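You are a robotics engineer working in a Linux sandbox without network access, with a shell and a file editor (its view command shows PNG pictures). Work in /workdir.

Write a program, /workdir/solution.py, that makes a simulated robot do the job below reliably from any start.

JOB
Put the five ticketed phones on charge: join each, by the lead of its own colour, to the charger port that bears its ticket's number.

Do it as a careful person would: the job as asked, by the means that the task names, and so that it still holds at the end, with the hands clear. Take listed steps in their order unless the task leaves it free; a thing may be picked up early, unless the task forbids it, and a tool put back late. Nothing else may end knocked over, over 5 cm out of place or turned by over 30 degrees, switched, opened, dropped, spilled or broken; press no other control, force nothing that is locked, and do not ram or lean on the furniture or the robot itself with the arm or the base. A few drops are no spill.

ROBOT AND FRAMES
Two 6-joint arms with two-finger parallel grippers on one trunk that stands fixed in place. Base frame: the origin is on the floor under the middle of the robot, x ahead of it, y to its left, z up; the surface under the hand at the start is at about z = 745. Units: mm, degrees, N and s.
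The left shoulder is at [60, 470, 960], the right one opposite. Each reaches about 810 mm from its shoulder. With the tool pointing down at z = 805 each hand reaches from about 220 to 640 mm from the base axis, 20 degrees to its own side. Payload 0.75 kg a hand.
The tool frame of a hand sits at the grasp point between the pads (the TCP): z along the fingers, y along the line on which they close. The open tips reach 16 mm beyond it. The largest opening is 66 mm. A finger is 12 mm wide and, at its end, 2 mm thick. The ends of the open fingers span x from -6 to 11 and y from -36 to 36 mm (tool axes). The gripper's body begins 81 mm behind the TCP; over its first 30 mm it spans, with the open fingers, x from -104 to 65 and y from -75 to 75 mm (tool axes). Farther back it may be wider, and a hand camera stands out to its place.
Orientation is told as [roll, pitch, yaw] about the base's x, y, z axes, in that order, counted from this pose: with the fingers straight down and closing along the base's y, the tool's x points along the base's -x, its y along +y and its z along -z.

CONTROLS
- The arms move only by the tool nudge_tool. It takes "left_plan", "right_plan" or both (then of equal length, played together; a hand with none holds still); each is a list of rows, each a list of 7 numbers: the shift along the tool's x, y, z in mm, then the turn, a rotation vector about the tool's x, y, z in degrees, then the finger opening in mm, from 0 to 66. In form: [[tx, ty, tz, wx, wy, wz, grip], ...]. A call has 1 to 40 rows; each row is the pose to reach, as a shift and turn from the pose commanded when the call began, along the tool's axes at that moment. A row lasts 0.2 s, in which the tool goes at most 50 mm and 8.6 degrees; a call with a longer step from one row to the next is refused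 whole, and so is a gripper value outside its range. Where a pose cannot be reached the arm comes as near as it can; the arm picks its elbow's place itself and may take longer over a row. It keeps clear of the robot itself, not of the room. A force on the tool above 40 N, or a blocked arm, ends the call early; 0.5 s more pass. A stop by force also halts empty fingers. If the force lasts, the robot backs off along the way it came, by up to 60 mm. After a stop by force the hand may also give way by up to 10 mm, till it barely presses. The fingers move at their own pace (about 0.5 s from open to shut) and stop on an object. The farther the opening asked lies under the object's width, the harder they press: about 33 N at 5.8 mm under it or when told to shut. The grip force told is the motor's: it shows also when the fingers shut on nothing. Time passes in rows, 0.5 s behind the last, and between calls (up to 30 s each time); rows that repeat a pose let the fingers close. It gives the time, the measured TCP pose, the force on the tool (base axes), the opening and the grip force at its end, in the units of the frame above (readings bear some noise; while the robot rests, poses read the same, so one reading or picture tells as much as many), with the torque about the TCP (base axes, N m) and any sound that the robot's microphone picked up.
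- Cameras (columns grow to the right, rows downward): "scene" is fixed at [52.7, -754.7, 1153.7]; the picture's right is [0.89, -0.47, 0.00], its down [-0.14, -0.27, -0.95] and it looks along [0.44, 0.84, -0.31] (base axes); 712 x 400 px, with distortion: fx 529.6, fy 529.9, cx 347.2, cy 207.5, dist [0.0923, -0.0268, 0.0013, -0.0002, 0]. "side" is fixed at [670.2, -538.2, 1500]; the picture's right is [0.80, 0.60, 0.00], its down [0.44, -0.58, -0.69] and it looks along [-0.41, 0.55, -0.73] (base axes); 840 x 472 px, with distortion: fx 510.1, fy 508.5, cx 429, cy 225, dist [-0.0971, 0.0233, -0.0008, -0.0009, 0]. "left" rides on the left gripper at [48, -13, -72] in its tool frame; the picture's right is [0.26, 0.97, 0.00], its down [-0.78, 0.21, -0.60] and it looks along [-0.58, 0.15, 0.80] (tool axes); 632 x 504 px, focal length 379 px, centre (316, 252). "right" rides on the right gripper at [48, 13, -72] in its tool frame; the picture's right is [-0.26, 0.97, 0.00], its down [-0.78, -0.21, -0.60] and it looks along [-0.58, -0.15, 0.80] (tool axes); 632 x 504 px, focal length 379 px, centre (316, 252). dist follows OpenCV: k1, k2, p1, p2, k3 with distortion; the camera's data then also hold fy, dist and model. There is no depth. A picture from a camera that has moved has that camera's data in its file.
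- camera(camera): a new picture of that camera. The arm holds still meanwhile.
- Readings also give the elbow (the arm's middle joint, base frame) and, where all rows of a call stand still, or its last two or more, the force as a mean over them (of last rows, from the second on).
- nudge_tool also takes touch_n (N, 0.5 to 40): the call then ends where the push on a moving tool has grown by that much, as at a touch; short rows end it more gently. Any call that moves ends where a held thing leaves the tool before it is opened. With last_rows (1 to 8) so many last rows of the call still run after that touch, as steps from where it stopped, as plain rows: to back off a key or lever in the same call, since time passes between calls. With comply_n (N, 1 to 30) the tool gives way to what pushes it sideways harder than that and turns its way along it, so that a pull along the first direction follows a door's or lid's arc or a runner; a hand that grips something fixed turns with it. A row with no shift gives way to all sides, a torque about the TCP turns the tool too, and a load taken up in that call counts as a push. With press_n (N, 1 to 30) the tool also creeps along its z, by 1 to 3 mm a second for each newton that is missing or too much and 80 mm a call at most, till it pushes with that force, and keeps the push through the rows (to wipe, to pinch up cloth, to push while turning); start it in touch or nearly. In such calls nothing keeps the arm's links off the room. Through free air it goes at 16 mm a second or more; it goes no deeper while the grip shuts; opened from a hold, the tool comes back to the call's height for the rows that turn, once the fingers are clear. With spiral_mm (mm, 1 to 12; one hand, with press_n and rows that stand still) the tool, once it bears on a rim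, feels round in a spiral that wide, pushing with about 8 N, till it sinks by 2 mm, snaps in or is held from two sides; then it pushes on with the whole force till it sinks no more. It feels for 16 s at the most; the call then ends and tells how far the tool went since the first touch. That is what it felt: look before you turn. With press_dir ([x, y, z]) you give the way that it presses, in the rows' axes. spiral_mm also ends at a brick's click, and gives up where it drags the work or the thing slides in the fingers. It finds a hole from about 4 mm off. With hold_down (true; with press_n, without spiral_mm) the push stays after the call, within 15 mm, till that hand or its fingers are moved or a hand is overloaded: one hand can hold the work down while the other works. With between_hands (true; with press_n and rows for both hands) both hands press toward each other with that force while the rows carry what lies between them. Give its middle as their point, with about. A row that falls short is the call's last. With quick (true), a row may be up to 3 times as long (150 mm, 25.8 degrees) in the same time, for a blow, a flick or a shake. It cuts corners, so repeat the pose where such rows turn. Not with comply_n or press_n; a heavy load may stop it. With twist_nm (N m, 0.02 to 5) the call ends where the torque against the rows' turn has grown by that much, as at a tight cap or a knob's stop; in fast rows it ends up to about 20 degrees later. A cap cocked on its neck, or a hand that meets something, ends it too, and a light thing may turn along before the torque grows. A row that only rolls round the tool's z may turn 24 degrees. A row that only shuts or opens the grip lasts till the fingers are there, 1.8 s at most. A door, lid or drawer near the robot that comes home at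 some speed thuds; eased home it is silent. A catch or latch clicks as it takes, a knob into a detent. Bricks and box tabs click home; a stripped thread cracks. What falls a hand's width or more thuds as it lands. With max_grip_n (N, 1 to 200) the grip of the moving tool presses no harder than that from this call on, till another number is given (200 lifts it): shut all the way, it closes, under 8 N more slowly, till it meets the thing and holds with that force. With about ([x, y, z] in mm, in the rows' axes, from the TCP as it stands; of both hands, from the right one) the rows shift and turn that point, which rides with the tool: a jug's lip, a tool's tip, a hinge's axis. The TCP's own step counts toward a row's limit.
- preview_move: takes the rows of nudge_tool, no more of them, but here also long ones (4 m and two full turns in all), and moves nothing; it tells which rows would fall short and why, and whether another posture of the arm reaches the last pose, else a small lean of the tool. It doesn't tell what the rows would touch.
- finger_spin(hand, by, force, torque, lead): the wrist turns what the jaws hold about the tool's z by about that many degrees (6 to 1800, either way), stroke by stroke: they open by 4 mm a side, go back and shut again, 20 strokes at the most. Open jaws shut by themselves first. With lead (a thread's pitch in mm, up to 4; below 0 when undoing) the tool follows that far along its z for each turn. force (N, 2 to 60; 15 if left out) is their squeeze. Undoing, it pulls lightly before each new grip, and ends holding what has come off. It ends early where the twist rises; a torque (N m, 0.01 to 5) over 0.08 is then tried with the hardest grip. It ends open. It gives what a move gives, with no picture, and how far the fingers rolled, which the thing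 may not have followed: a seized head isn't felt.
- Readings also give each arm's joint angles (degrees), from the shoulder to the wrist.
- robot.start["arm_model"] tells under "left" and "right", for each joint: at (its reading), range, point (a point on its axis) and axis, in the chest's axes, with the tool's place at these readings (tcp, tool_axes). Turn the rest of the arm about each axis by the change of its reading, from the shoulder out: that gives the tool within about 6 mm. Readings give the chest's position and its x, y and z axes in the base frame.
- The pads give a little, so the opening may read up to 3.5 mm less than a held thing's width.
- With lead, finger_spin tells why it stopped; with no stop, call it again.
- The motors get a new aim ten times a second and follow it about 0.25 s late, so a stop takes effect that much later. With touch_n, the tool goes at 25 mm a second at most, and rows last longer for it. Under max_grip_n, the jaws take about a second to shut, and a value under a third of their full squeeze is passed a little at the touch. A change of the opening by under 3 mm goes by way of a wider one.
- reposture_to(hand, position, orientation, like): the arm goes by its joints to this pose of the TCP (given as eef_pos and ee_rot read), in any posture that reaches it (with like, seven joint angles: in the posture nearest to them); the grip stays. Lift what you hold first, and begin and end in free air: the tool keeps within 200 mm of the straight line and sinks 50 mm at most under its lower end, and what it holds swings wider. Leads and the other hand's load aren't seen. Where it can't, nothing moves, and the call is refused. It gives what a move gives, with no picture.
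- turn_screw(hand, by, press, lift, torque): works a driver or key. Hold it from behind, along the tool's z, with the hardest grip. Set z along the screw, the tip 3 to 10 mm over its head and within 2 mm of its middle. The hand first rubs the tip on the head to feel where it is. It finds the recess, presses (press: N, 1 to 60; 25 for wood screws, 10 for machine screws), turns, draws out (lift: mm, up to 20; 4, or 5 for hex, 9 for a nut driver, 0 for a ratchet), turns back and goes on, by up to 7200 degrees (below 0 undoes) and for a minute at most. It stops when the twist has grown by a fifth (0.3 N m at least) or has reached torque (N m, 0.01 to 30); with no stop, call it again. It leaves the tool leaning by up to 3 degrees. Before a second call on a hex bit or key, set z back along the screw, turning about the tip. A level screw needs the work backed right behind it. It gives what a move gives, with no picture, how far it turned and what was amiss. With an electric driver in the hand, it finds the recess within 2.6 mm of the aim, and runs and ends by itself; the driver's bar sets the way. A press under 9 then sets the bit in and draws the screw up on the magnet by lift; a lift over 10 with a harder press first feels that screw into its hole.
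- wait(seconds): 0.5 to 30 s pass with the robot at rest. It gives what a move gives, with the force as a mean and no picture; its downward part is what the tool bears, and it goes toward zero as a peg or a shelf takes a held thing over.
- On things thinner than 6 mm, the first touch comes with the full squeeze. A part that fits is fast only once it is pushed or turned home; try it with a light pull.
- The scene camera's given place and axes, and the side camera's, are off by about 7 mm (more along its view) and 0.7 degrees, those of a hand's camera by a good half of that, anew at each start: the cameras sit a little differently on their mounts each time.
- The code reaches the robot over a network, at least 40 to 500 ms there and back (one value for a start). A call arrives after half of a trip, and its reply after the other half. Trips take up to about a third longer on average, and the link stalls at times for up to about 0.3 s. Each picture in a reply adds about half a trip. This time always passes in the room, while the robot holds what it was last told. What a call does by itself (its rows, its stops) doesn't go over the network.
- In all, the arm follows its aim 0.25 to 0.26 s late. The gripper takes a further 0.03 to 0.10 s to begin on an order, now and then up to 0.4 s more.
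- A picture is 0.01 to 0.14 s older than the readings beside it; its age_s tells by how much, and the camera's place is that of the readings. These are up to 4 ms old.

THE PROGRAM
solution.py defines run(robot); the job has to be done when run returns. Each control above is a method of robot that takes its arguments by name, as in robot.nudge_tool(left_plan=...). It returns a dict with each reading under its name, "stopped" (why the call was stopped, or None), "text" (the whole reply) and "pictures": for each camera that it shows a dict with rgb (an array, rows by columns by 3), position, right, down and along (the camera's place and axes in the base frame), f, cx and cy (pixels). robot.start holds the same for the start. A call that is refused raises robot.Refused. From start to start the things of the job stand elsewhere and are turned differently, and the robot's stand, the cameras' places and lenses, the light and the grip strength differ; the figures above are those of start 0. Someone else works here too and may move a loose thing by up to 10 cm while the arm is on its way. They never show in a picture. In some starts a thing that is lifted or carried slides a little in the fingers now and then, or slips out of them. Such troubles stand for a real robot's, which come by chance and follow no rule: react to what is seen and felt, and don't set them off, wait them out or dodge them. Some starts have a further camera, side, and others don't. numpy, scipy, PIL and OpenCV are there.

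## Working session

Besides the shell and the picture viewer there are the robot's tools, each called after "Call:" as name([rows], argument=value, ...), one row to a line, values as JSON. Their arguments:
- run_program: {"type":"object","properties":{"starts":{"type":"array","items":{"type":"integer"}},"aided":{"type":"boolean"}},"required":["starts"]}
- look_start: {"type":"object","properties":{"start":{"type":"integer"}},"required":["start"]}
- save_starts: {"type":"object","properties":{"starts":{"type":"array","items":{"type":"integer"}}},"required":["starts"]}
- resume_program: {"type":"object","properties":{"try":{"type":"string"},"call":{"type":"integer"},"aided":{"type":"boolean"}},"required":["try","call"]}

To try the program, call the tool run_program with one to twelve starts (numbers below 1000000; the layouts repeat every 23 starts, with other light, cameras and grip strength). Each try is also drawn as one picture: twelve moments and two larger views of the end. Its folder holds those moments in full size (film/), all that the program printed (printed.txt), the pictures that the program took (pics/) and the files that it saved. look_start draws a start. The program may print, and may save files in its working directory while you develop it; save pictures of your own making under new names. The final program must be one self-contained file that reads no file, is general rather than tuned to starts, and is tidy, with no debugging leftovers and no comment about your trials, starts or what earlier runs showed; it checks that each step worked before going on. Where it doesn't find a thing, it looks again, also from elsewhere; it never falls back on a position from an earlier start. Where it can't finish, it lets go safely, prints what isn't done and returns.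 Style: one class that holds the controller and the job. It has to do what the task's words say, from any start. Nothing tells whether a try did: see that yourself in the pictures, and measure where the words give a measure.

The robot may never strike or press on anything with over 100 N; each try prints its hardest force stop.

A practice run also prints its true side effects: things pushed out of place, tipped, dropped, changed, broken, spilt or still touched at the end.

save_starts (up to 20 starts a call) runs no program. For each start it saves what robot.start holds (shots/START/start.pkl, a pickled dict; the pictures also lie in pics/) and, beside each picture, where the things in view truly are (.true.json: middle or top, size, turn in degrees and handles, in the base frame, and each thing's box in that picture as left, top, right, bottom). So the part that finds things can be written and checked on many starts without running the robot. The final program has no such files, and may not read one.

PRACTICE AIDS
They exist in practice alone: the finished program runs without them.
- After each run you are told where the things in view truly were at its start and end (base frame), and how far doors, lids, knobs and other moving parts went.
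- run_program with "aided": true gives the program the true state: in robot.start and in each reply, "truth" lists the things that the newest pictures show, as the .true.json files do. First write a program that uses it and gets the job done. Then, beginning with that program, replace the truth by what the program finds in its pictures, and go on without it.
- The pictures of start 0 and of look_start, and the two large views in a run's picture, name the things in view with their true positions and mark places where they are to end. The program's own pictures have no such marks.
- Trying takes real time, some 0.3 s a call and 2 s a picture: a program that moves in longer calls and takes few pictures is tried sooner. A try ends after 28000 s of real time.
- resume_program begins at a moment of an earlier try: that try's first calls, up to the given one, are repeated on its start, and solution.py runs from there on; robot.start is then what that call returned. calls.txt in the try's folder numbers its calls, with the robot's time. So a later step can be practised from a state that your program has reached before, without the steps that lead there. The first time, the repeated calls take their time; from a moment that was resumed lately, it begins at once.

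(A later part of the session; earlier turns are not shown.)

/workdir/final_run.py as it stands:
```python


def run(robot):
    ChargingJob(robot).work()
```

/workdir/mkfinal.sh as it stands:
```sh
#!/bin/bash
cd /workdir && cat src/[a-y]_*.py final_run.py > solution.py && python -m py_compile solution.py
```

Call:
resume_program(try="035_start134", call=605, aided=true)

```text
start 134: the program ran to its end; ended at 1620 s after 262 calls; force stops 0; side effects: none; picture: runs/037_start134/film.png
truly, at the start (base frame, mm): red lead middle [332.0, 43.0, 749.0]; large red plug middle [459.0, 65.0, 749.0], turned -89.0 degrees; small red plug middle [458.0, 18.0, 749.0], turned -93.0 degrees; yellow lead middle [285.0, -248.0, 747.0]; large yellow plug middle [394.0, -179.0, 749.0], turned -69.0 degrees; small yellow plug middle [413.0, -227.0, 749.0], turned -69.0 degrees; blue lead middle [322.0, 264.0, 747.0]; large blue plug middle [426.0, 340.0, 749.0], turned -66.0 degrees; small blue plug middle [448.0, 293.0, 749.0], turned -66.0 degrees; green lead middle [337.0, 126.0, 748.0]; large green plug middle [445.0, 200.0, 749.0], turned -63.0 degrees; small green plug middle [463.0, 150.0, 749.0], turned -66.0 degrees; purple lead middle [318.0, -6.0, 748.0]; large purple plug middle [440.0, -39.0, 749.0], turned -117.0 degrees; small purple plug middle [420.0, -89.0, 749.0], turned -111.0 degrees; green phone middle [600.0, -165.0, 785.0], turned -90.0 degrees
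truly, at the end (base frame, mm): red lead middle [459.0, 103.0, 780.0]; large red plug middle [515.0, 24.0, 784.0], turned -91.0 degrees; small red plug middle [515.0, 270.0, 785.0], turned -70.0 degrees; yellow lead middle [400.0, 163.0, 767.0]; large yellow plug middle [516.0, 117.0, 785.0], turned 88.0 degrees; small yellow plug middle [516.0, 184.0, 785.0], turned 91.0 degrees; blue lead middle [322.0, 264.0, 747.0]; large blue plug middle [426.0, 340.0, 749.0], turned -66.0 degrees; small blue plug middle [448.0, 293.0, 749.0], turned -66.0 degrees; green lead middle [457.0, -12.0, 774.0]; large green plug middle [516.0, 86.0, 785.0], turned -89.0 degrees; small green plug middle [516.0, -163.0, 785.0], turned 84.0 degrees; purple lead middle [464.0, -63.0, 791.0]; large purple plug middle [516.0, 55.0, 785.0], turned -89.0 degrees; small purple plug middle [516.0, -254.0, 785.0], turned -91.0 degrees; purple phone middle [600.0, -255.0, 785.0], turned -90.0 degrees
Setback with the large plug for bay 1: it is not held as it should be
Setback with the large plug for bay 1: the fingers did not close on it alone
```

```bash
cd /workdir; python s1.py 036; python s1.py 037
```

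```text
== runs/036_start119
222 t338 small blue [-109,195,4][0,0,-20] <l passed 5.3> !the fingers did not close on it alone')
239 t372 PHONES
244 t381 small blue [-107,198,4][0,-1,-19] <l passed 6.0> nomeet
266 t420 PHONES
273 t435 small blue [-224,-1,3][0,0,-61] <r direct 0.8> SNAP
318 t498 large blue [-110,231,3][0,-2,75] <l passed 0.0> P SNAP
== runs/037_start134
605 t1147 large purple [-90,156,2][0,28,7] <l direct 1.8> !it is not held as it should be')
631 t1198 PHONES
638 t1212 large purple [-40,-42,3][-1,24,-35] <l laid 5.5 CABLE> !the fingers did not close on it alone')
660 t1253 PHONES
667 t1266 large purple [-38,-50,4][0,32,-49] <l laid 4.8 CABLE>
695 t1314 PHONES
703 t1333 large purple [-157,-5,1][-1,33,-47] <l laid 0.9> nomeet
729 t1382 PHONES
737 t1400 large purple [-109,-24,6][0,-3,-35] <l direct 0.9> SNAP
786 t1472 small purple [-242,-129,3][0,-3,-114] <r laid 0.0> nomeet
816 t1534 PHONES
823 t1548 small purple [-149,-154,2][0,1,-82] <r direct 0.3> SNAP
```

```bash
cd /workdir && grep -n "CK 605" -A50 runs/037_start134/notes.txt | cut -c1-200 | sed -n 1,52p
```

```text
1:CK 605 t1147 ADVANCE large purple
2-  #606 l t1150 [-105.5  174.2  124.4] [-0.  -0.  -0.5] want [ 542 1089  518] miss [ 19 -21  48   2 -32 -34] F [ 1.5 -0.5  0.9] w 65.9 j5 63 
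3-  #607 look l 60 [-0.  0.  0.] [0.1 0.  0.2]
4-   fit large purple [-89.5 155.9   5.2] [-1.2  1.6 10. ] q 0.84 m 0.84 looks 1 cpu 0.2
5-  #608 l t1152 [-161.3  189.5  125.3] [-0.2 -0.1 -0.7] want [ 304 -902 1422] miss [ -37   15  -29   11   -4 -113] F [ 2.6 -1.9 -0.5] w 65.9 j5 57 
6-  #609 look l 68 [0. 0. 0.] [ 0.  -0.1 -0. ]
7-   fit large purple [-90.5 155.5   2.1] [-0.5 28.2  7.2] q 0.88 m 0.88 looks 2 cpu 0.1
8- found large purple [-90.5 155.5   2.1] [-0.5 28.2  7.2] TRUE [-107.3  152.2    9. ] yaw 192.0 tilt 69 z[-3. 20.]
9-   covers []
10- leg left direct cost 3.8 grip 1.8 [-5.5  0.  14.3] [0. 0. 0.] 30.74684161301809 behind 9.5 draw 25 body cpu 0.1
11-  #610 l t1156 [-96.7 155.   73.5] [-0.1  0.1  7.6] want [ -136  1719 -1692] miss [  8 -36  54  18 -23  31] F [ 0.8 -1.6  0.7] w 44.7 j5 57 
12-  #611 look l 50 [-0.  0.  0.] [-0.   0.   0.3]
13-   approach [-90.3 155.7   3.7] [ 3.  33.7  9.2] TRUE [-107.3  152.2    9. ] yaw 192.0 tilt 69 z[-3. 20.] goal [-93.8 155.1  22.7] [0.  0.  9.2]
14- grip 1 t1157.8 -> 0.0 23.6 F [0.4 0.5 0.4]
15-  #613 l t1160 [-93.6 153.4  45. ] [-0.1 -0.1  9.6] want [-17 341   2] miss [ 16   7 -17   2  -4  57] F [-2.3  2.1  0.3] w 0.0 j5 53 
16-  #614 l t1161 [-93.4 153.5  42.4] [-0.1  0.   9.7] want [-17  41  -3] miss [ 11  -6  -3   9 -23  -1] F [-1.7  0.5  1.1] w 0.0 j5 53 
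17-     trim to [-97.7 154.5  25.9] off [ 0.4 -1.7  0.6] fr [31. 82. 41.]
18-  #615 l t1162 [-94.  154.9  41.7] [-0.1  0.2  9.9] want [-14  -3  19] miss [-1  0  3 18 -5 -6] F [ 2.2 -2.4 -1.4] w 0.0 j5 53 
19-     trim to [-97.7 154.5  25.9] off [-0.3 -0.4 -0.1] fr [31. 82. 41.]
20-   settled -0.1 above
21- grip 30.74684161301809 t1164.0 -> 31.1 0.1 F [ 1.3 -0.4 -0.8]
22-  #617 l t1165 [-94.  155.4  23.8] [ 1.   1.4 10.1] want [  -4  300 -152] miss [  1  -3  15  -3 -18  -5] F [-2.2  2.1  1.4] w 31.1 j5 53 
23-     trim to [-97.7 154.5   6.7] off [-0.6  0.4  1.2] fr [31. 82. 43.]
24-  #618 l t1166 [-92.6 154.3  22.7] [ 1.   1.4 10.1] want [  0  27 -24] miss [  1  12 -28   0  12   1] F [-2.4  1.4  0.9] w 31.1 j5 53 
25-     trim to [-97.7 154.5   6.7] off [ 0.8 -0.7  0.1] fr [31. 82. 43.]
26-   settled 0.1 above
27- grip 0 7 t1169.2 -> 17.0 6.0 F [-1.3  1.7  0.2]
28- grip 0 t1170.6 -> 16.0 30.6 F [-0.7  0.3  2.4]
29-  #621 l t1173 [-113.3  149.6   68.1] [ 0.5  1.  10.2] want [ 222 -789  431] miss [ -6 -11   1   8 -44   8] F [ 1.1 -0.2 -1.5] w 16.0 j5 56 
30-  #622 look l 22 [ 0. -0. -0.] [ 0.  -0.1 -0.1]
31- held True [-11.4   0.1  17.3] [ -0.3 -28.9  -1.3] [-111.8  150.2   47.7] [ 1.6 29.8 12.1] TRUE [-129.3  146.4   54. ] yaw 191.0 tilt 70 z[43. 65.]
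32-  #623 l t1178 [-50.    0.2  69.8] [  0.1 -28.5  -1.4] want [ 1527  1505 -2397] miss [ 10  29 -20  31  40 -14] F [0.5 0.7 0.6] w 16.0 j5 50 
33-  #624 l t1180 [-44.    2.1  56.3] [ -0.1 -28.5  -1.1] want [-44 170 -50] miss [-22   6  -7  49  30 -31] F [-2.2  2.9  0.5] w 16.0 j5 48 
34-  #625 look l 43 [-0.   0.  -0.1] [ 0.1  0.2 -0.1]
35- held True [-6.9 -0.4 15.1] [  2.5 -23.2  -2. ] [-35.6   1.7  42.5] [-2.6 -5.3 -0.1] TRUE [-52.4   2.4  41. ] yaw 177.0 tilt 99 z[33. 49.]
36-SETBACK large purple RuntimeError('it is not held as it should be')
37-   recover left
38-  #626 l t1182 [-58.5   1.2  59.2] [  0.  -28.1  -0.9] want [ 130 -183  343] miss [ -1  27 -98  74 104 -64] F [ 2.1 -3.4 -1.2] w 16.0 j5 48 
39- spot [-45. -30.   0.] [ 0.   0.  -9.3] cpu 0.0
40-  #627 l t1186 [-57.7 -29.   34.5] [  2.5 -22.8 -11.7] want [  -23   855 -1348] miss [ 35 -76 154  13 -54  11] F [-1.4  0.   0.9] w 16.0 j5 53 
41-  #628 l t1188 [-50.2 -32.7  22.3] [  2.2 -23.3 -11.3] want [ -35  225 -161] miss [   3   48 -124   30   38  -34] F [-3.   3.3  2.2] w 16.0 j5 52 
42- grip 28.0 t1189.8 -> 28.1 0.0 F [ 0.9 -1.7  0.3]
43-  #630 l t1193 [-65.1 -29.8  83.4] [  2.  -23.3 -10.5] want [ 121 -843  400] miss [-30   1  13 -10  17  70] F [ 3.1 -2.9 -0.1] w 28.1 j5 57 
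44-  #631 l t1198 [-206.4  317.6  220.3] [ 0.  -0.7  0.1] want [-3258 -5995  6006] miss [-23 -52  -7 -30  -9   2] F [ 1.1 -1.   1.1] w 28.1 j5 71 
45-   recover right
46-CK 631 t1198 PHONES
47-  #632 r t1201 [-106.4 -220.   228.2] [0.  0.6 0.5] want [ 1938  3566 -4917] miss [ 13 -23  72  38  -5 -41] F [-2.7 -1.8 -1.1] w 66.1 j5 83 
48-  #633 look r 98 [-0. -0. -0.] [-0.1 -0.   0. ]
49-   phone green [  -0.5 -220.    40. ] [0. 0. 0.] [0. 0. 0.]
50-  #634 r t1206 [-203.8 -422.4  214.8] [ 0.8 -0.1 -0.1] want [-1910 -3524  4881] miss [-11  20 -22  73 -32 -32] F [1.3 0.7 0.2] w 66.1 j5 69 
51-  #635 l t1209 [-104.1  131.   227.1] [ 0.1  0.1 -0.6] want [ 1736  3400 -4580] miss [  3 -16  81  -4 -51 -51] F [-2.5  1.8 -0.7] w 65.9 j5 83 
```

```bash
cd /workdir && ./mkfinal.sh && rm -rf tmp/src_038 && cp -r src tmp/src_038 && cp solution.py tmp/final_038.py && md5sum solution.py && wc -l solution.py && awk 'length>120{print FILENAME": "FNR": "length}' solution.py; python -m pyflakes solution.py 2>&1 | head; grep -n -i "truth\|pickle\|open(\|say(\|TODO\|start [0-9]\|trial\|earlier run\|debug" solution.py; grep -n "^class \|^def run" -A3 solution.py | tail -12; grep -n "print(" solution.py; python - <<'EOF'
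import ast,re
src=open('/workdir/solution.py').read()
t=ast.parse(src)
names=[n.name for n in ast.walk(t) if isinstance(n,ast.FunctionDef)]
for n in t.body:
    if isinstance(n,ast.Assign):
        names+=[x.id for tg in n.targets for x in ast.walk(tg) if isinstance(x,ast.Name)]
print('unused:',[n for n in names if len(re.findall(r'\b'+n+r'\b',src))<2])
EOF
diff <(cat tmp/src_035/*.py) <(cat src/*.py)
```

```text
7075740ec3696ed497385140df35737b  solution.py
1917 solution.py
python3.13: No module named pyflakes
486:class ChargingJob:
487-    """The controller of both arms, their sight, and the job."""
488-
489-    def __init__(self, robot):
--
1916:def run(robot):
1917-    ChargingJob(robot).work()
1826:        print(f"The phone in bay {plug.lead.number + 1} was not seen to lie in its place.")
1880:            print(f"Setback with {subject}: {trouble}")
1907:            print("Not done: the phones are not on charge, as", trouble)
1913:                print(f"Not done: {plug.name} is not plugged in.")
unused: ['__init__']
713,716c713,719
<     def shut(self, arm):
<         """Closes the fingers lightly, so that a thing can settle between them, and then squeezes it."""
<         for squeeze in (LIGHT_GRIP, FULL_GRIP):
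<             self.set_grip(arm, 0, squeeze)
---
>     def shut(self, arm, widest):
>         """Closes the fingers lightly on a thing, and then squeezes it unless it is too wide; gives its width."""
>         self.set_grip(arm, 0, LIGHT_GRIP)
>         if arm.width > widest:
>             return arm.width
>         self.set_grip(arm, 0)
>         return arm.width + PAD_GIVE
1387c1390
<         squarely, barriers = width > height and abs(plug.pose[2, 0]) < 0.3, self.barriers(plug, track[1])
---
>         dip, barriers = -np.arcsin(plug.pose[2, 0] * (abs(plug.pose[2, 0]) > 0.2)), self.barriers(plug, track[1])
1391a1395,1396
>                 pose = canted(grip_on(height, lean, behind, reverse), cant, width)
>                 squarely = width > height and not cant and not reverse
1393,1395c1398,1400
<                     pose=canted(grip_on(height, lean, behind, reverse), cant, width), place=lying, behind=behind,
<                     lean=lean, opening=width + spare, parting=height + headroom, on_body=True, barriers=barriers,
<                     plugs_in=squarely and lean < 0 and 9 < behind < 20,
---
>                     pose=pose, held_at=frame((0, -dip, 0)) @ pose, place=lying, behind=behind, lean=lean,
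>                     opening=width + spare, parting=height + headroom, on_body=True, barriers=barriers,
>                     plugs_in=squarely and -48 < lean - dip / DEG < -14 and 9 < behind < 20,
1430c1435,1436
<             if grip.plugs_in and self.spare_reach(arm, seat_of(plug) @ grip.pose) > 3 + 6 * rank * (1 + plug.setbacks):
---
>             least = 3 + 6 * rank * (1 + plug.setbacks)
>             if grip.plugs_in and self.spare_reach(arm, seat_of(plug) @ grip.held_at) > least:
1437c1443
<                     plugging = self.ease_at_hole(arm, plug, grip.pose)
---
>                     plugging = self.ease_at_hole(arm, plug, grip.held_at)
1543a1550
>         As it may lie on top of another plug, they close where they are held up at every second try.
1550c1557
<         if self.settle(arm, goal, (2.5, 2, 1, np.inf)) > 3.5:
---
>         if self.settle(arm, goal, (2.5, 2, 1, np.inf)) > (3.5, 9)[plug.setbacks % 2]:
1552,1553c1559
<         self.shut(arm)
<         self.judge_width(arm, plug, grip)
---
>         self.close_on(arm, plug, grip)
1568,1571c1574,1578
<     @staticmethod
<     def judge_width(arm, plug, grip):
<         """Checks by the opening of the shut fingers that they hold what they should."""
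<         width, (_, *section) = arm.width + PAD_GIVE, plug.size.body
---
>     def close_on(self, arm, plug, grip):
>         """Shuts the fingers, and checks by their opening that they hold what they should."""
>         section = plug.size.body[1:]
>         least, most = (section[1] - 1.3, np.hypot(*section)) if grip.on_body else (1.5, 2.3 * CABLE)
>         width = self.shut(arm, most)
1575d1581
<         least, most = (section[1] - 1.3, np.hypot(*section) + 0.8) if grip.on_body else (1.5, 2.3 * CABLE)
1623,1624c1629
<             self.shut(taker)
<             if abs(taker.width + PAD_GIVE - width) > 1.5:
---
>             if abs(self.shut(taker, width + 6) - width) > 1.5:
```

Call:
run_program(starts=[201,202,203,204,205,206,207,208,209,210,211,212])

```text
start 201: the program ran to its end; ended at 1149 s after 736 calls; force stops 0; side effects: none; picture: runs/038_start201/film.png
truly, at the start (base frame, mm): red lead middle [343.0, 38.0, 748.0]; large red plug middle [473.0, 42.0, 749.0], turned -100.0 degrees; small red plug middle [462.0, -9.0, 749.0], turned -98.0 degrees; yellow lead middle [333.0, -292.0, 747.0]; large yellow plug middle [458.0, -261.0, 749.0], turned -88.0 degrees; small yellow plug middle [460.0, -313.0, 749.0], turned -88.0 degrees; blue lead middle [377.0, 368.0, 747.0]; large blue plug middle [506.0, 363.0, 749.0], turned -104.0 degrees; small blue plug middle [494.0, 313.0, 749.0], turned -104.0 degrees; green lead middle [309.0, 81.0, 748.0]; large green plug middle [406.0, 166.0, 749.0], turned -58.0 degrees; small green plug middle [431.0, 121.0, 749.0], turned -65.0 degrees; purple lead middle [354.0, -158.0, 747.0]; large purple plug middle [464.0, -90.0, 749.0], turned -70.0 degrees; small purple plug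 middle [482.0, -139.0, 749.0], turned -70.0 degrees; blue phone middle [600.0, -75.0, 785.0], turned -90.0 degrees
truly, at the end (base frame, mm): red lead middle [437.0, 143.0, 760.0]; large red plug middle [516.0, 24.0, 784.0], turned -91.0 degrees; small red plug middle [517.0, 274.0, 785.0], turned -90.0 degrees; yellow lead middle [407.0, 135.0, 767.0]; large yellow plug middle [516.0, 117.0, 785.0], turned 89.0 degrees; small yellow plug middle [517.0, 185.0, 785.0], turned 90.0 degrees; blue lead middle [395.0, -59.0, 780.0]; large blue plug middle [516.0, -7.0, 785.0], turned 89.0 degrees; small blue plug middle [516.0, -74.0, 785.0], turned -90.0 degrees; green lead middle [406.0, -39.0, 763.0]; large green plug middle [516.0, 86.0, 785.0], turned -89.0 degrees; small green plug middle [516.0, -165.0, 785.0], turned -90.0 degrees; purple lead middle [428.0, -92.0, 758.0]; large purple plug middle [516.0, 55.0, 785.0], turned 91.0 degrees; small purple plug middle [517.0, -254.0, 785.0], turned -90.0 degrees; stained battery middle [390.0, -480.0, 761.0], turned -90.0 degrees

start 202: the program ran to its end; ended at 943 s after 617 calls; force stops 0; side effects: none; picture: runs/038_start202/film.png
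truly, at the start (base frame, mm): red lead middle [326.0, 166.0, 747.0]; large red plug middle [452.0, 137.0, 749.0], turned -116.0 degrees; small red plug middle [429.0, 90.0, 749.0], turned -116.0 degrees; yellow lead middle [344.0, -211.0, 747.0]; large yellow plug middle [470.0, -181.0, 749.0], turned -88.0 degrees; small yellow plug middle [472.0, -233.0, 749.0], turned -88.0 degrees; blue lead middle [338.0, 353.0, 747.0]; large blue plug middle [462.0, 388.0, 749.0], turned -83.0 degrees; small blue plug middle [467.0, 336.0, 749.0], turned -83.0 degrees; green lead middle [339.0, 252.0, 747.0]; large green plug middle [469.0, 251.0, 749.0], turned -102.0 degrees; small green plug middle [457.0, 201.0, 749.0], turned -104.0 degrees; purple lead middle [352.0, -64.0, 747.0]; large purple plug middle [456.0, 13.0, 749.0], turned -65.0 degrees; small purple plug middle [478.0, -34.0, 749.0], turned -65.0 degrees; blue phone middle [600.0, -25.0, 785.0], turned -90.0 degrees
truly, at the end (base frame, mm): red lead middle [421.0, 195.0, 775.0]; large red plug middle [516.0, 74.0, 785.0], turned -91.0 degrees; small red plug middle [516.0, 325.0, 785.0], turned -90.0 degrees; yellow lead middle [403.0, 188.0, 772.0]; large yellow plug middle [516.0, 167.0, 785.0], turned 90.0 degrees; small yellow plug middle [517.0, 235.0, 785.0], turned 90.0 degrees; blue lead middle [392.0, 7.0, 764.0]; large blue plug middle [516.0, 43.0, 785.0], turned -90.0 degrees; small blue plug middle [516.0, -25.0, 785.0], turned -90.0 degrees; green lead middle [421.0, 11.0, 759.0]; large green plug middle [516.0, 136.0, 785.0], turned -89.0 degrees; small green plug middle [516.0, -115.0, 785.0], turned 90.0 degrees; purple lead middle [427.0, -42.0, 760.0]; large purple plug middle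 [516.0, 105.0, 785.0], turned -89.0 degrees; small purple plug middle [516.0, -207.0, 785.0], turned -86.0 degrees; stained battery middle [390.0, -430.0, 761.0], turned -90.0 degrees

start 203: the program ran to its end; ended at 1215 s after 730 calls; force stops 0; side effects: none; picture: runs/038_start203/film.png
truly, at the start (base frame, mm): red lead middle [332.0, 43.0, 749.0]; large red plug middle [459.0, 65.0, 749.0], turned -89.0 degrees; small red plug middle [458.0, 18.0, 749.0], turned -93.0 degrees; yellow lead middle [285.0, -248.0, 747.0]; large yellow plug middle [394.0, -179.0, 749.0], turned -69.0 degrees; small yellow plug middle [413.0, -227.0, 749.0], turned -69.0 degrees; blue lead middle [322.0, 264.0, 747.0]; large blue plug middle [426.0, 340.0, 749.0], turned -66.0 degrees; small blue plug middle [448.0, 293.0, 749.0], turned -66.0 degrees; green lead middle [337.0, 126.0, 748.0]; large green plug middle [445.0, 200.0, 749.0], turned -63.0 degrees; small green plug middle [463.0, 150.0, 749.0], turned -66.0 degrees; purple lead middle [318.0, -6.0, 748.0]; large purple plug middle [440.0, -39.0, 749.0], turned -117.0 degrees; small purple plug middle [420.0, -89.0, 749.0], turned -111.0 degrees; blue phone middle [600.0, -75.0, 785.0], turned -90.0 degrees
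truly, at the end (base frame, mm): red lead middle [462.0, 123.0, 772.0]; large red plug middle [516.0, 24.0, 785.0], turned -91.0 degrees; small red plug middle [516.0, 274.0, 785.0], turned -88.0 degrees; yellow lead middle [401.0, 141.0, 769.0]; large yellow plug middle [516.0, 117.0, 785.0], turned 90.0 degrees; small yellow plug middle [516.0, 184.0, 785.0], turned 90.0 degrees; blue lead middle [406.0, -65.0, 761.0]; large blue plug middle [516.0, -6.0, 784.0], turned 88.0 degrees; small blue plug middle [517.0, -75.0, 785.0], turned 90.0 degrees; green lead middle [461.0, 3.0, 770.0]; large green plug middle [516.0, 86.0, 785.0], turned -90.0 degrees; small green plug middle [516.0, -164.0, 785.0], turned 88.0 degrees; purple lead middle [462.0, -60.0, 775.0]; large purple plug middle [516.0, 55.0, 785.0], turned 91.0 degrees; small purple plug middle [516.0, -254.0, 785.0], turned -92.0 degrees; stained battery middle [390.0, -480.0, 761.0], turned -90.0 degrees

start 204: the program ran to its end; ended at 1036 s after 630 calls; force stops 0; side effects: none; picture: runs/038_start204/film.png
truly, at the start (base frame, mm): red lead middle [325.0, 11.0, 747.0]; large red plug middle [452.0, 5.0, 750.0], turned -105.0 degrees; small red plug middle [443.0, -47.0, 749.0], turned -102.0 degrees; yellow lead middle [283.0, -288.0, 747.0]; large yellow plug middle [411.0, -265.0, 749.0], turned -91.0 degrees; small yellow plug middle [409.0, -317.0, 749.0], turned -91.0 degrees; blue lead middle [271.0, 152.0, 747.0]; large blue plug middle [363.0, 243.0, 749.0], turned -57.0 degrees; small blue plug middle [392.0, 199.0, 749.0], turned -57.0 degrees; green lead middle [350.0, 20.0, 749.0]; large green plug middle [459.0, 92.0, 749.0], turned -68.0 degrees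; small green plug middle [475.0, 43.0, 749.0], turned -71.0 degrees; purple lead middle [357.0, -111.0, 747.0]; large purple plug middle [486.0, -119.0, 749.0], turned -105.0 degrees; small purple plug middle [473.0, -169.0, 749.0], turned -105.0 degrees; yellow phone middle [600.0, 135.0, 785.0], turned -90.0 degrees
truly, at the end (base frame, mm): red lead middle [449.0, 72.0, 764.0]; large red plug middle [516.0, -27.0, 784.0], turned -87.0 degrees; small red plug middle [516.0, 224.0, 785.0], turned 90.0 degrees; yellow lead middle [404.0, 93.0, 768.0]; large yellow plug middle [516.0, 67.0, 785.0], turned 89.0 degrees; small yellow plug middle [516.0, 134.0, 785.0], turned 91.0 degrees; blue lead middle [404.0, -114.0, 764.0]; large blue plug middle [516.0, -57.0, 785.0], turned 90.0 degrees; small blue plug middle [516.0, -124.0, 785.0], turned 90.0 degrees; green lead middle [431.0, -57.0, 766.0]; large green plug middle [516.0, 36.0, 785.0], turned -90.0 degrees; small green plug middle [516.0, -214.0, 784.0], turned -91.0 degrees; purple lead middle [423.0, -144.0, 763.0]; large purple plug middle [516.0, 5.0, 785.0], turned 91.0 degrees; small purple plug middle [516.0, -305.0, 785.0], turned -90.0 degrees; stained battery middle [390.0, -530.0, 761.0], turned -90.0 degrees

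start 205: the program ran to its end; ended at 937 s after 625 calls; force stops 0; side effects: none; picture: runs/038_start205/film.png
truly, at the start (base frame, mm): red lead middle [291.0, 108.0, 747.0]; large red plug middle [416.0, 79.0, 749.0], turned -115.0 degrees; small red plug middle [395.0, 32.0, 749.0], turned -115.0 degrees; yellow lead middle [346.0, -285.0, 747.0]; large yellow plug middle [474.0, -267.0, 749.0], turned -93.0 degrees; small yellow plug middle [471.0, -319.0, 749.0], turned -93.0 degrees; blue lead middle [309.0, 331.0, 747.0]; large blue plug middle [431.0, 289.0, 749.0], turned -121.0 degrees; small blue plug middle [405.0, 245.0, 749.0], turned -121.0 degrees; green lead middle [359.0, 198.0, 747.0]; large green plug middle [484.0, 230.0, 749.0], turned -87.0 degrees; small green plug middle [487.0, 178.0, 749.0], turned -87.0 degrees; purple lead middle [313.0, -55.0, 747.0]; large purple plug middle [435.0, -100.0, 749.0], turned -122.0 degrees; small purple plug middle [407.0, -144.0, 749.0], turned -122.0 degrees; blue phone middle [600.0, -75.0, 785.0], turned -90.0 degrees
truly, at the end (base frame, mm): red lead middle [437.0, 151.0, 767.0]; large red plug middle [516.0, 24.0, 785.0], turned -92.0 degrees; small red plug middle [517.0, 274.0, 785.0], turned -90.0 degrees; yellow lead middle [404.0, 133.0, 769.0]; large yellow plug middle [516.0, 117.0, 785.0], turned 90.0 degrees; small yellow plug middle [516.0, 184.0, 785.0], turned 90.0 degrees; blue lead middle [393.0, -37.0, 767.0]; large blue plug middle [516.0, -8.0, 784.0], turned -89.0 degrees; small blue plug middle [516.0, -74.0, 785.0], turned 90.0 degrees; green lead middle [408.0, -41.0, 760.0]; large green plug middle [516.0, 85.0, 785.0], turned -88.0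 degrees; small green plug middle [516.0, -165.0, 785.0], turned -90.0 degrees; purple lead middle [424.0, -100.0, 763.0]; large purple plug middle [516.0, 54.0, 785.0], turned 91.0 degrees; small purple plug middle [516.0, -255.0, 785.0], turned -90.0 degrees; stained battery middle [390.0, -480.0, 761.0], turned -90.0 degrees

start 206: the program ran to its end; ended at 1105 s after 632 calls; force stops 0; side effects: none; picture: runs/038_start206/film.png
truly, at the start (base frame, mm): red lead middle [307.0, 34.0, 747.0]; large red plug middle [436.0, 33.0, 749.0], turned -102.0 degrees; small red plug middle [425.0, -17.0, 749.0], turned -102.0 degrees; yellow lead middle [279.0, -270.0, 747.0]; large yellow plug middle [396.0, -214.0, 749.0], turned -76.0 degrees; small yellow plug middle [408.0, -265.0, 749.0], turned -76.0 degrees; blue lead middle [364.0, 386.0, 747.0]; large blue plug middle [491.0, 365.0, 749.0], turned -111.0 degrees; small blue plug middle [473.0, 317.0, 749.0], turned -111.0 degrees; green lead middle [327.0, 209.0, 747.0]; large green plug middle [456.0, 210.0, 749.0], turned -101.0 degrees; small green plug middle [446.0, 159.0, 749.0], turned -101.0 degrees; purple lead middle [335.0, -160.0, 747.0]; large purple plug middle [446.0, -93.0, 749.0], turned -71.0 degrees; small purple plug middle [463.0, -142.0, 749.0], turned -71.0 degrees; yellow phone middle [600.0, 185.0, 785.0], turned -90.0 degrees
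truly, at the end (base frame, mm): red lead middle [442.0, 147.0, 763.0]; large red plug middle [516.0, 24.0, 785.0], turned -91.0 degrees; small red plug middle [517.0, 274.0, 785.0], turned -90.0 degrees; yellow lead middle [404.0, 138.0, 768.0]; large yellow plug middle [516.0, 117.0, 785.0], turned 89.0 degrees; small yellow plug middle [517.0, 185.0, 785.0], turned 90.0 degrees; blue lead middle [407.0, -67.0, 762.0]; large blue plug middle [516.0, -7.0, 785.0], turned 89.0 degrees; small blue plug middle [516.0, -75.0, 785.0], turned 89.0 degrees; green lead middle [406.0, -40.0, 765.0]; large green plug middle [516.0, 85.0, 785.0], turned -88.0 degrees; small green plug middle [516.0, -165.0, 785.0], turned -90.0 degrees; purple lead middle [427.0, -98.0, 759.0]; large purple plug middle [516.0, 54.0, 785.0], turned 91.0 degrees; small purple plug middle [516.0, -255.0, 785.0], turned -91.0 degrees; stained battery middle [390.0, -480.0, 761.0], turned -90.0 degrees

start 207: the program ran to its end; ended at 1812 s after 925 calls; force stops 0; side effects: none; picture: runs/038_start207/film.png
truly, at the start (base frame, mm): red lead middle [299.0, -27.0, 747.0]; large red plug middle [420.0, 20.0, 749.0], turned -80.0 degrees; small red plug middle [428.0, -31.0, 749.0], turned -80.0 degrees; yellow lead middle [336.0, -199.0, 749.0]; large yellow plug middle [461.0, -238.0, 749.0], turned -116.0 degrees; small yellow plug middle [433.0, -282.0, 749.0], turned -114.0 degrees; blue lead middle [279.0, 167.0, 748.0]; large blue plug middle [371.0, 258.0, 749.0], turned -57.0 degrees; small blue plug middle [396.0, 218.0, 749.0], turned -56.0 degrees; green lead middle [341.0, 134.0, 748.0]; large green plug middle [469.0, 158.0, 749.0], turned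 -86.0 degrees; small green plug middle [466.0, 106.0, 749.0], turned -94.0 degrees; purple lead middle [292.0, -162.0, 748.0]; large purple plug middle [406.0, -96.0, 749.0], turned -71.0 degrees; small purple plug middle [415.0, -140.0, 749.0], turned -71.0 degrees; yellow phone middle [600.0, 135.0, 785.0], turned -90.0 degrees
truly, at the end (base frame, mm): red lead middle [440.0, 97.0, 762.0]; large red plug middle [516.0, -26.0, 785.0], turned -90.0 degrees; small red plug middle [516.0, 224.0, 785.0], turned 90.0 degrees; yellow lead middle [401.0, 96.0, 769.0]; large yellow plug middle [516.0, 67.0, 785.0], turned 91.0 degrees; small yellow plug middle [516.0, 135.0, 785.0], turned 91.0 degrees; blue lead middle [396.0, -105.0, 774.0]; large blue plug middle [516.0, -57.0, 785.0], turned 89.0 degrees; small blue plug middle [516.0, -125.0, 785.0], turned -90.0 degrees; green lead middle [409.0, -83.0, 759.0]; large green plug middle [516.0, 36.0, 785.0], turned -89.0 degrees; small green plug middle [516.0, -214.0, 784.0], turned -90.0 degrees; purple lead middle [420.0, -147.0, 763.0]; large purple plug middle [516.0, 5.0, 785.0], turned -88.0 degrees; small purple plug middle [516.0, -305.0, 785.0], turned -90.0 degrees; stained battery middle [390.0, -530.0, 761.0], turned -90.0 degrees
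Setback with the small plug for bay 2: the left hand was stopped: stopped in row 9 (left hand): the held thing left the tool; the commanded pose is now the measured one
Setback with the small plug for bay 3: the fingers did not close on it alone
Setback with the small plug for bay 3: the fingers did not close on it alone
Setback with the small plug for bay 3: the fingers did not close on it alone
Setback with the small plug for bay 3: the left hand was stopped: stopped in row 9 (left hand): the held thing left the tool; the commanded pose is now the measured one
Setback with the small plug for bay 3: the fingers did not close on it alone

start 208: the program ran to its end; ended at 1219 s after 733 calls; force stops 0; side effects: none; picture: runs/038_start208/film.png
truly, at the start (base frame, mm): red lead middle [340.0, 1.0, 748.0]; large red plug middle [438.0, 85.0, 749.0], turned -64.0 degrees; small red plug middle [462.0, 39.0, 749.0], turned -61.0 degrees; yellow lead middle [309.0, -254.0, 747.0]; large yellow plug middle [422.0, -192.0, 749.0], turned -73.0 degrees; small yellow plug middle [437.0, -241.0, 749.0], turned -73.0 degrees; blue lead middle [301.0, 286.0, 747.0]; large blue plug middle [409.0, 358.0, 749.0], turned -67.0 degrees; small blue plug middle [429.0, 310.0, 749.0], turned -67.0 degrees; green lead middle [334.0, 186.0, 747.0]; large green plug middle [464.0, 199.0, 749.0], turned -96.0 degrees; small green plug middle [456.0, 147.0, 749.0], turned -97.0 degrees; purple lead middle [339.0, 24.0, 749.0]; large purple plug middle [461.0, -15.0, 750.0], turned -122.0 degrees; small purple plug middle [436.0, -64.0, 749.0], turned -118.0 degrees; blue phone middle [600.0, -25.0, 785.0], turned -90.0 degrees
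truly, at the end (base frame, mm): red lead middle [446.0, 169.0, 768.0]; large red plug middle [516.0, 74.0, 785.0], turned -92.0 degrees; small red plug middle [517.0, 324.0, 785.0], turned -90.0 degrees; yellow lead middle [405.0, 187.0, 766.0]; large yellow plug middle [516.0, 167.0, 785.0], turned 90.0 degrees; small yellow plug middle [517.0, 234.0, 785.0], turned 90.0 degrees; blue lead middle [391.0, 16.0, 771.0]; large blue plug middle [516.0, 43.0, 785.0], turned -90.0 degrees; small blue plug middle [515.0, -26.0, 785.0], turned 90.0 degrees; green lead middle [411.0, 12.0, 761.0]; large green plug middle [516.0, 135.0, 785.0], turned -89.0 degrees; small green plug middle [516.0, -114.0, 785.0], turned 90.0 degrees; purple lead middle [428.0, -34.0, 762.0]; large purple plug middle [516.0, 105.0, 784.0], turned -90.0 degrees; small purple plug middle [516.0, -204.0, 785.0], turned -91.0 degrees; stained battery middle [390.0, -430.0, 761.0], turned -90.0 degrees
Setback with the small plug for bay 2: something else came up with it
Setback with the large plug for bay 2: the fingers did not close on it alone

start 209: the program ran to its end; ended at 1181 s after 730 calls; force stops 0; side effects: none; picture: runs/038_start209/film.png
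truly, at the start (base frame, mm): red lead middle [301.0, -35.0, 749.0]; large red plug middle [400.0, 26.0, 749.0], turned -77.0 degrees; small red plug middle [440.0, -19.0, 749.0], turned -80.0 degrees; yellow lead middle [359.0, -283.0, 747.0]; large yellow plug middle [483.0, -245.0, 749.0], turned -85.0 degrees; small yellow plug middle [488.0, -297.0, 749.0], turned -85.0 degrees; blue lead middle [299.0, 313.0, 747.0]; large blue plug middle [427.0, 292.0, 749.0], turned -111.0 degrees; small blue plug middle [408.0, 243.0, 749.0], turned -111.0 degrees; green lead middle [302.0, 144.0, 747.0]; large green plug middle [419.0, 198.0, 749.0], turned -77.0 degrees; small green plug middle [430.0, 148.0, 749.0], turned -77.0 degrees; purple lead middle [314.0, -67.0, 747.0]; large purple plug middle [443.0, -75.0, 749.0], turned -101.0 degrees; small purple plug middle [429.0, -125.0, 749.0], turned -107.0 degrees; blue phone middle [600.0, -75.0, 785.0], turned -90.0 degrees
truly, at the end (base frame, mm): red lead middle [446.0, 146.0, 765.0]; large red plug middle [516.0, 24.0, 785.0], turned -91.0 degrees; small red plug middle [516.0, 275.0, 785.0], turned 91.0 degrees; yellow lead middle [404.0, 141.0, 768.0]; large yellow plug middle [516.0, 117.0, 785.0], turned 90.0 degrees; small yellow plug middle [516.0, 185.0, 785.0], turned 91.0 degrees; blue lead middle [405.0, -67.0, 763.0]; large blue plug middle [516.0, -7.0, 784.0], turned 92.0 degrees; small blue plug middle [516.0, -74.0, 785.0], turned 90.0 degrees; green lead middle [430.0, -6.0, 761.0]; large green plug middle [516.0, 86.0, 785.0], turned -90.0 degrees; small green plug middle [516.0, -164.0, 785.0], turned 89.0 degrees; purple lead middle [425.0, -100.0, 762.0]; large purple plug middle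 [516.0, 55.0, 785.0], turned 92.0 degrees; small purple plug middle [516.0, -254.0, 785.0], turned -91.0 degrees; stained battery middle [390.0, -480.0, 761.0], turned -90.0 degrees

start 210: the program ran to its end; ended at 839 s after 589 calls; force stops 0; side effects: none; picture: runs/038_start210/film.png
truly, at the start (base frame, mm): red lead middle [337.0, 97.0, 747.0]; large red plug middle [461.0, 129.0, 749.0], turned -87.0 degrees; small red plug middle [464.0, 77.0, 749.0], turned -87.0 degrees; yellow lead middle [289.0, -178.0, 747.0]; large yellow plug middle [410.0, -132.0, 749.0], turned -81.0 degrees; small yellow plug middle [419.0, -183.0, 749.0], turned -81.0 degrees; blue lead middle [341.0, 259.0, 748.0]; large blue plug middle [439.0, 340.0, 749.0], turned -70.0 degrees; small blue plug middle [468.0, 293.0, 749.0], turned -61.0 degrees; green lead middle [297.0, 283.0, 748.0]; large green plug middle [417.0, 237.0, 750.0], turned -125.0 degrees; small green plug middle [389.0, 193.0, 749.0], turned -120.0 degrees; purple lead middle [312.0, -71.0, 747.0]; large purple plug middle [437.0, -39.0, 749.0], turned -88.0 degrees; small purple plug middle [439.0, -91.0, 749.0], turned -88.0 degrees; red phone middle [600.0, 325.0, 785.0], turned -90.0 degrees
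truly, at the end (base frame, mm): red lead middle [440.0, 183.0, 764.0]; large red plug middle [516.0, 74.0, 784.0], turned -92.0 degrees; small red plug middle [516.0, 324.0, 784.0], turned -89.0 degrees; yellow lead middle [410.0, 166.0, 769.0]; large yellow plug middle [516.0, 167.0, 785.0], turned 90.0 degrees; small yellow plug middle [517.0, 234.0, 785.0], turned 90.0 degrees; blue lead middle [391.0, 3.0, 772.0]; large blue plug middle [516.0, 42.0, 785.0], turned -89.0 degrees; small blue plug middle [516.0, -24.0, 785.0], turned 90.0 degrees; green lead middle [425.0, 34.0, 759.0]; large green plug middle [516.0, 136.0, 785.0], turned -91.0 degrees; small green plug middle [516.0, -115.0, 785.0], turned 89.0 degrees; purple lead middle [427.0, -49.0, 760.0]; large purple plug middle [516.0, 105.0, 785.0], turned 91.0 degrees; small purple plug middle [516.0, -205.0, 785.0], turned -90.0 degrees; stained battery middle [390.0, -430.0, 761.0], turned -90.0 degrees

start 211: the program ran to its end; ended at 1565 s after 897 calls; force stops 0; side effects: none; picture: runs/038_start211/film.png
truly, at the start (base frame, mm): red lead middle [290.0, -80.0, 749.0]; large red plug middle [390.0, 10.0, 749.0], turned -64.0 degrees; small red plug middle [409.0, -47.0, 749.0], turned -54.0 degrees; yellow lead middle [324.0, -335.0, 747.0]; large yellow plug middle [444.0, -285.0, 749.0], turned -79.0 degrees; small yellow plug middle [453.0, -336.0, 749.0], turned -79.0 degrees; blue lead middle [295.0, 267.0, 748.0]; large blue plug middle [422.0, 253.0, 749.0], turned -104.0 degrees; small blue plug middle [409.0, 203.0, 749.0], turned -111.0 degrees; green lead middle [355.0, 180.0, 748.0]; large green plug middle [475.0, 159.0, 749.0], turned -115.0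 degrees; small green plug middle [468.0, 107.0, 749.0], turned -107.0 degrees; purple lead middle [271.0, -103.0, 748.0]; large purple plug middle [400.0, -118.0, 750.0], turned -105.0 degrees; small purple plug middle [383.0, -165.0, 749.0], turned -106.0 degrees; green phone middle [600.0, -215.0, 785.0], turned -90.0 degrees
truly, at the end (base frame, mm): red lead middle [450.0, 78.0, 768.0]; large red plug middle [516.0, -26.0, 785.0], turned -91.0 degrees; small red plug middle [516.0, 224.0, 785.0], turned 92.0 degrees; yellow lead middle [407.0, 84.0, 768.0]; large yellow plug middle [516.0, 67.0, 785.0], turned 89.0 degrees; small yellow plug middle [516.0, 134.0, 785.0], turned 91.0 degrees; blue lead middle [396.0, -111.0, 773.0]; large blue plug middle [516.0, -57.0, 785.0], turned 89.0 degrees; small blue plug middle [516.0, -124.0, 785.0], turned -90.0 degrees; green lead middle [434.0, -65.0, 767.0]; large green plug middle [516.0, 36.0, 785.0], turned -91.0 degrees; small green plug middle [516.0, -215.0, 785.0], turned 90.0 degrees; purple lead middle [448.0, -119.0, 765.0]; large purple plug middle [516.0, 4.0, 785.0], turned 92.0 degrees; small purple plug middle [516.0, -304.0, 785.0], turned -91.0 degrees; stained battery middle [390.0, -530.0, 761.0], turned -90.0 degrees
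Setback with the large plug for bay 1: the fingers did not close on it alone

start 212: the program ran to its end; ended at 1169 s after 760 calls; force stops 0; side effects: none; picture: runs/038_start212/film.png
truly, at the start (base frame, mm): red lead middle [311.0, -10.0, 747.0]; large red plug middle [435.0, 26.0, 749.0], turned -86.0 degrees; small red plug middle [438.0, -26.0, 749.0], turned -86.0 degrees; yellow lead middle [375.0, -360.0, 747.0]; large yellow plug middle [466.0, -267.0, 749.0], turned -56.0 degrees; small yellow plug middle [495.0, -310.0, 749.0], turned -56.0 degrees; blue lead middle [293.0, 298.0, 747.0]; large blue plug middle [421.0, 313.0, 749.0], turned -95.0 degrees; small blue plug middle [416.0, 261.0, 749.0], turned -95.0 degrees; green lead middle [355.0, 86.0, 747.0]; large green plug middle [481.0, 114.0, 749.0], turned -89.0 degrees; small green plug middle [481.0, 62.0, 749.0], turned -89.0 degrees; purple lead middle [358.0, -115.0, 747.0]; large purple plug middle [487.0, -121.0, 749.0], turned -105.0 degrees; small purple plug middle [474.0, -172.0, 749.0], turned -105.0 degrees; blue phone middle [600.0, -75.0, 785.0], turned -90.0 degrees
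truly, at the end (base frame, mm): red lead middle [438.0, 108.0, 771.0]; large red plug middle [515.0, 24.0, 784.0], turned -88.0 degrees; small red plug middle [517.0, 274.0, 785.0], turned -90.0 degrees; yellow lead middle [402.0, 152.0, 767.0]; large yellow plug middle [516.0, 117.0, 785.0], turned 90.0 degrees; small yellow plug middle [517.0, 185.0, 785.0], turned 90.0 degrees; blue lead middle [405.0, -62.0, 763.0]; large blue plug middle [516.0, -7.0, 785.0], turned 89.0 degrees; small blue plug middle [517.0, -75.0, 785.0], turned 90.0 degrees; green lead middle [448.0, -23.0, 772.0]; large green plug middle [516.0, 86.0, 785.0], turned 91.0 degrees; small green plug middle [516.0, -165.0, 785.0], turned -90.0 degrees; purple lead middle [420.0, -100.0, 763.0]; large purple plug middle [516.0, 55.0, 785.0], turned -90.0 degrees; small purple plug middle [516.0, -254.0, 785.0], turned -90.0 degrees; stained battery middle [390.0, -480.0, 761.0], turned -90.0 degrees
```

```bash
cd /workdir && cat lastpics.py; python lastpics.py 038; ls runs/038_start201/film
```

```text
import sys,glob,cv2,numpy as np
d=sys.argv[1]
fs=sorted(glob.glob(f'runs/{d}/pics/*.png'),key=lambda f:int(f.split('/')[-1].split('_')[0]))[-16:]
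ims=[]
for f in fs:
    im=cv2.resize(cv2.imread(f),(474,378)); cv2.putText(im,f.split('/')[-1],(5,18),0,0.6,(0,255,255),2); ims.append(im)
cv2.imwrite('tmp/m.png',np.vstack([np.hstack(ims[i:i+4]) for i in range(0,16,4)]))
00_0s.png
01_36s.png
02_82s.png
03_133s.png
04_187s.png
05_263s.png
06_370s.png
07_512s.png
08_677s.png
09_841s.png
10_984s.png
11_1149s.pngTraceback (most recent call last):
  File "/workdir/lastpics.py", line 7, in <module>
    cv2.imwrite('tmp/m.png',np.vstack([np.hstack(ims[i:i+4]) for i in range(0,16,4)]))
                                       ~~~~~~~~~^^^^^^^^^^^^
    return _nx.concatenate(arrs, 1, dtype=dtype, casting=casting)
           ~~~~~~~~~~~~~~~^^^^^^^^^^^^^^^^^^^^^^^^^^^^^^^^^^^^^^^
ValueError: need at least one array to concatenate
```

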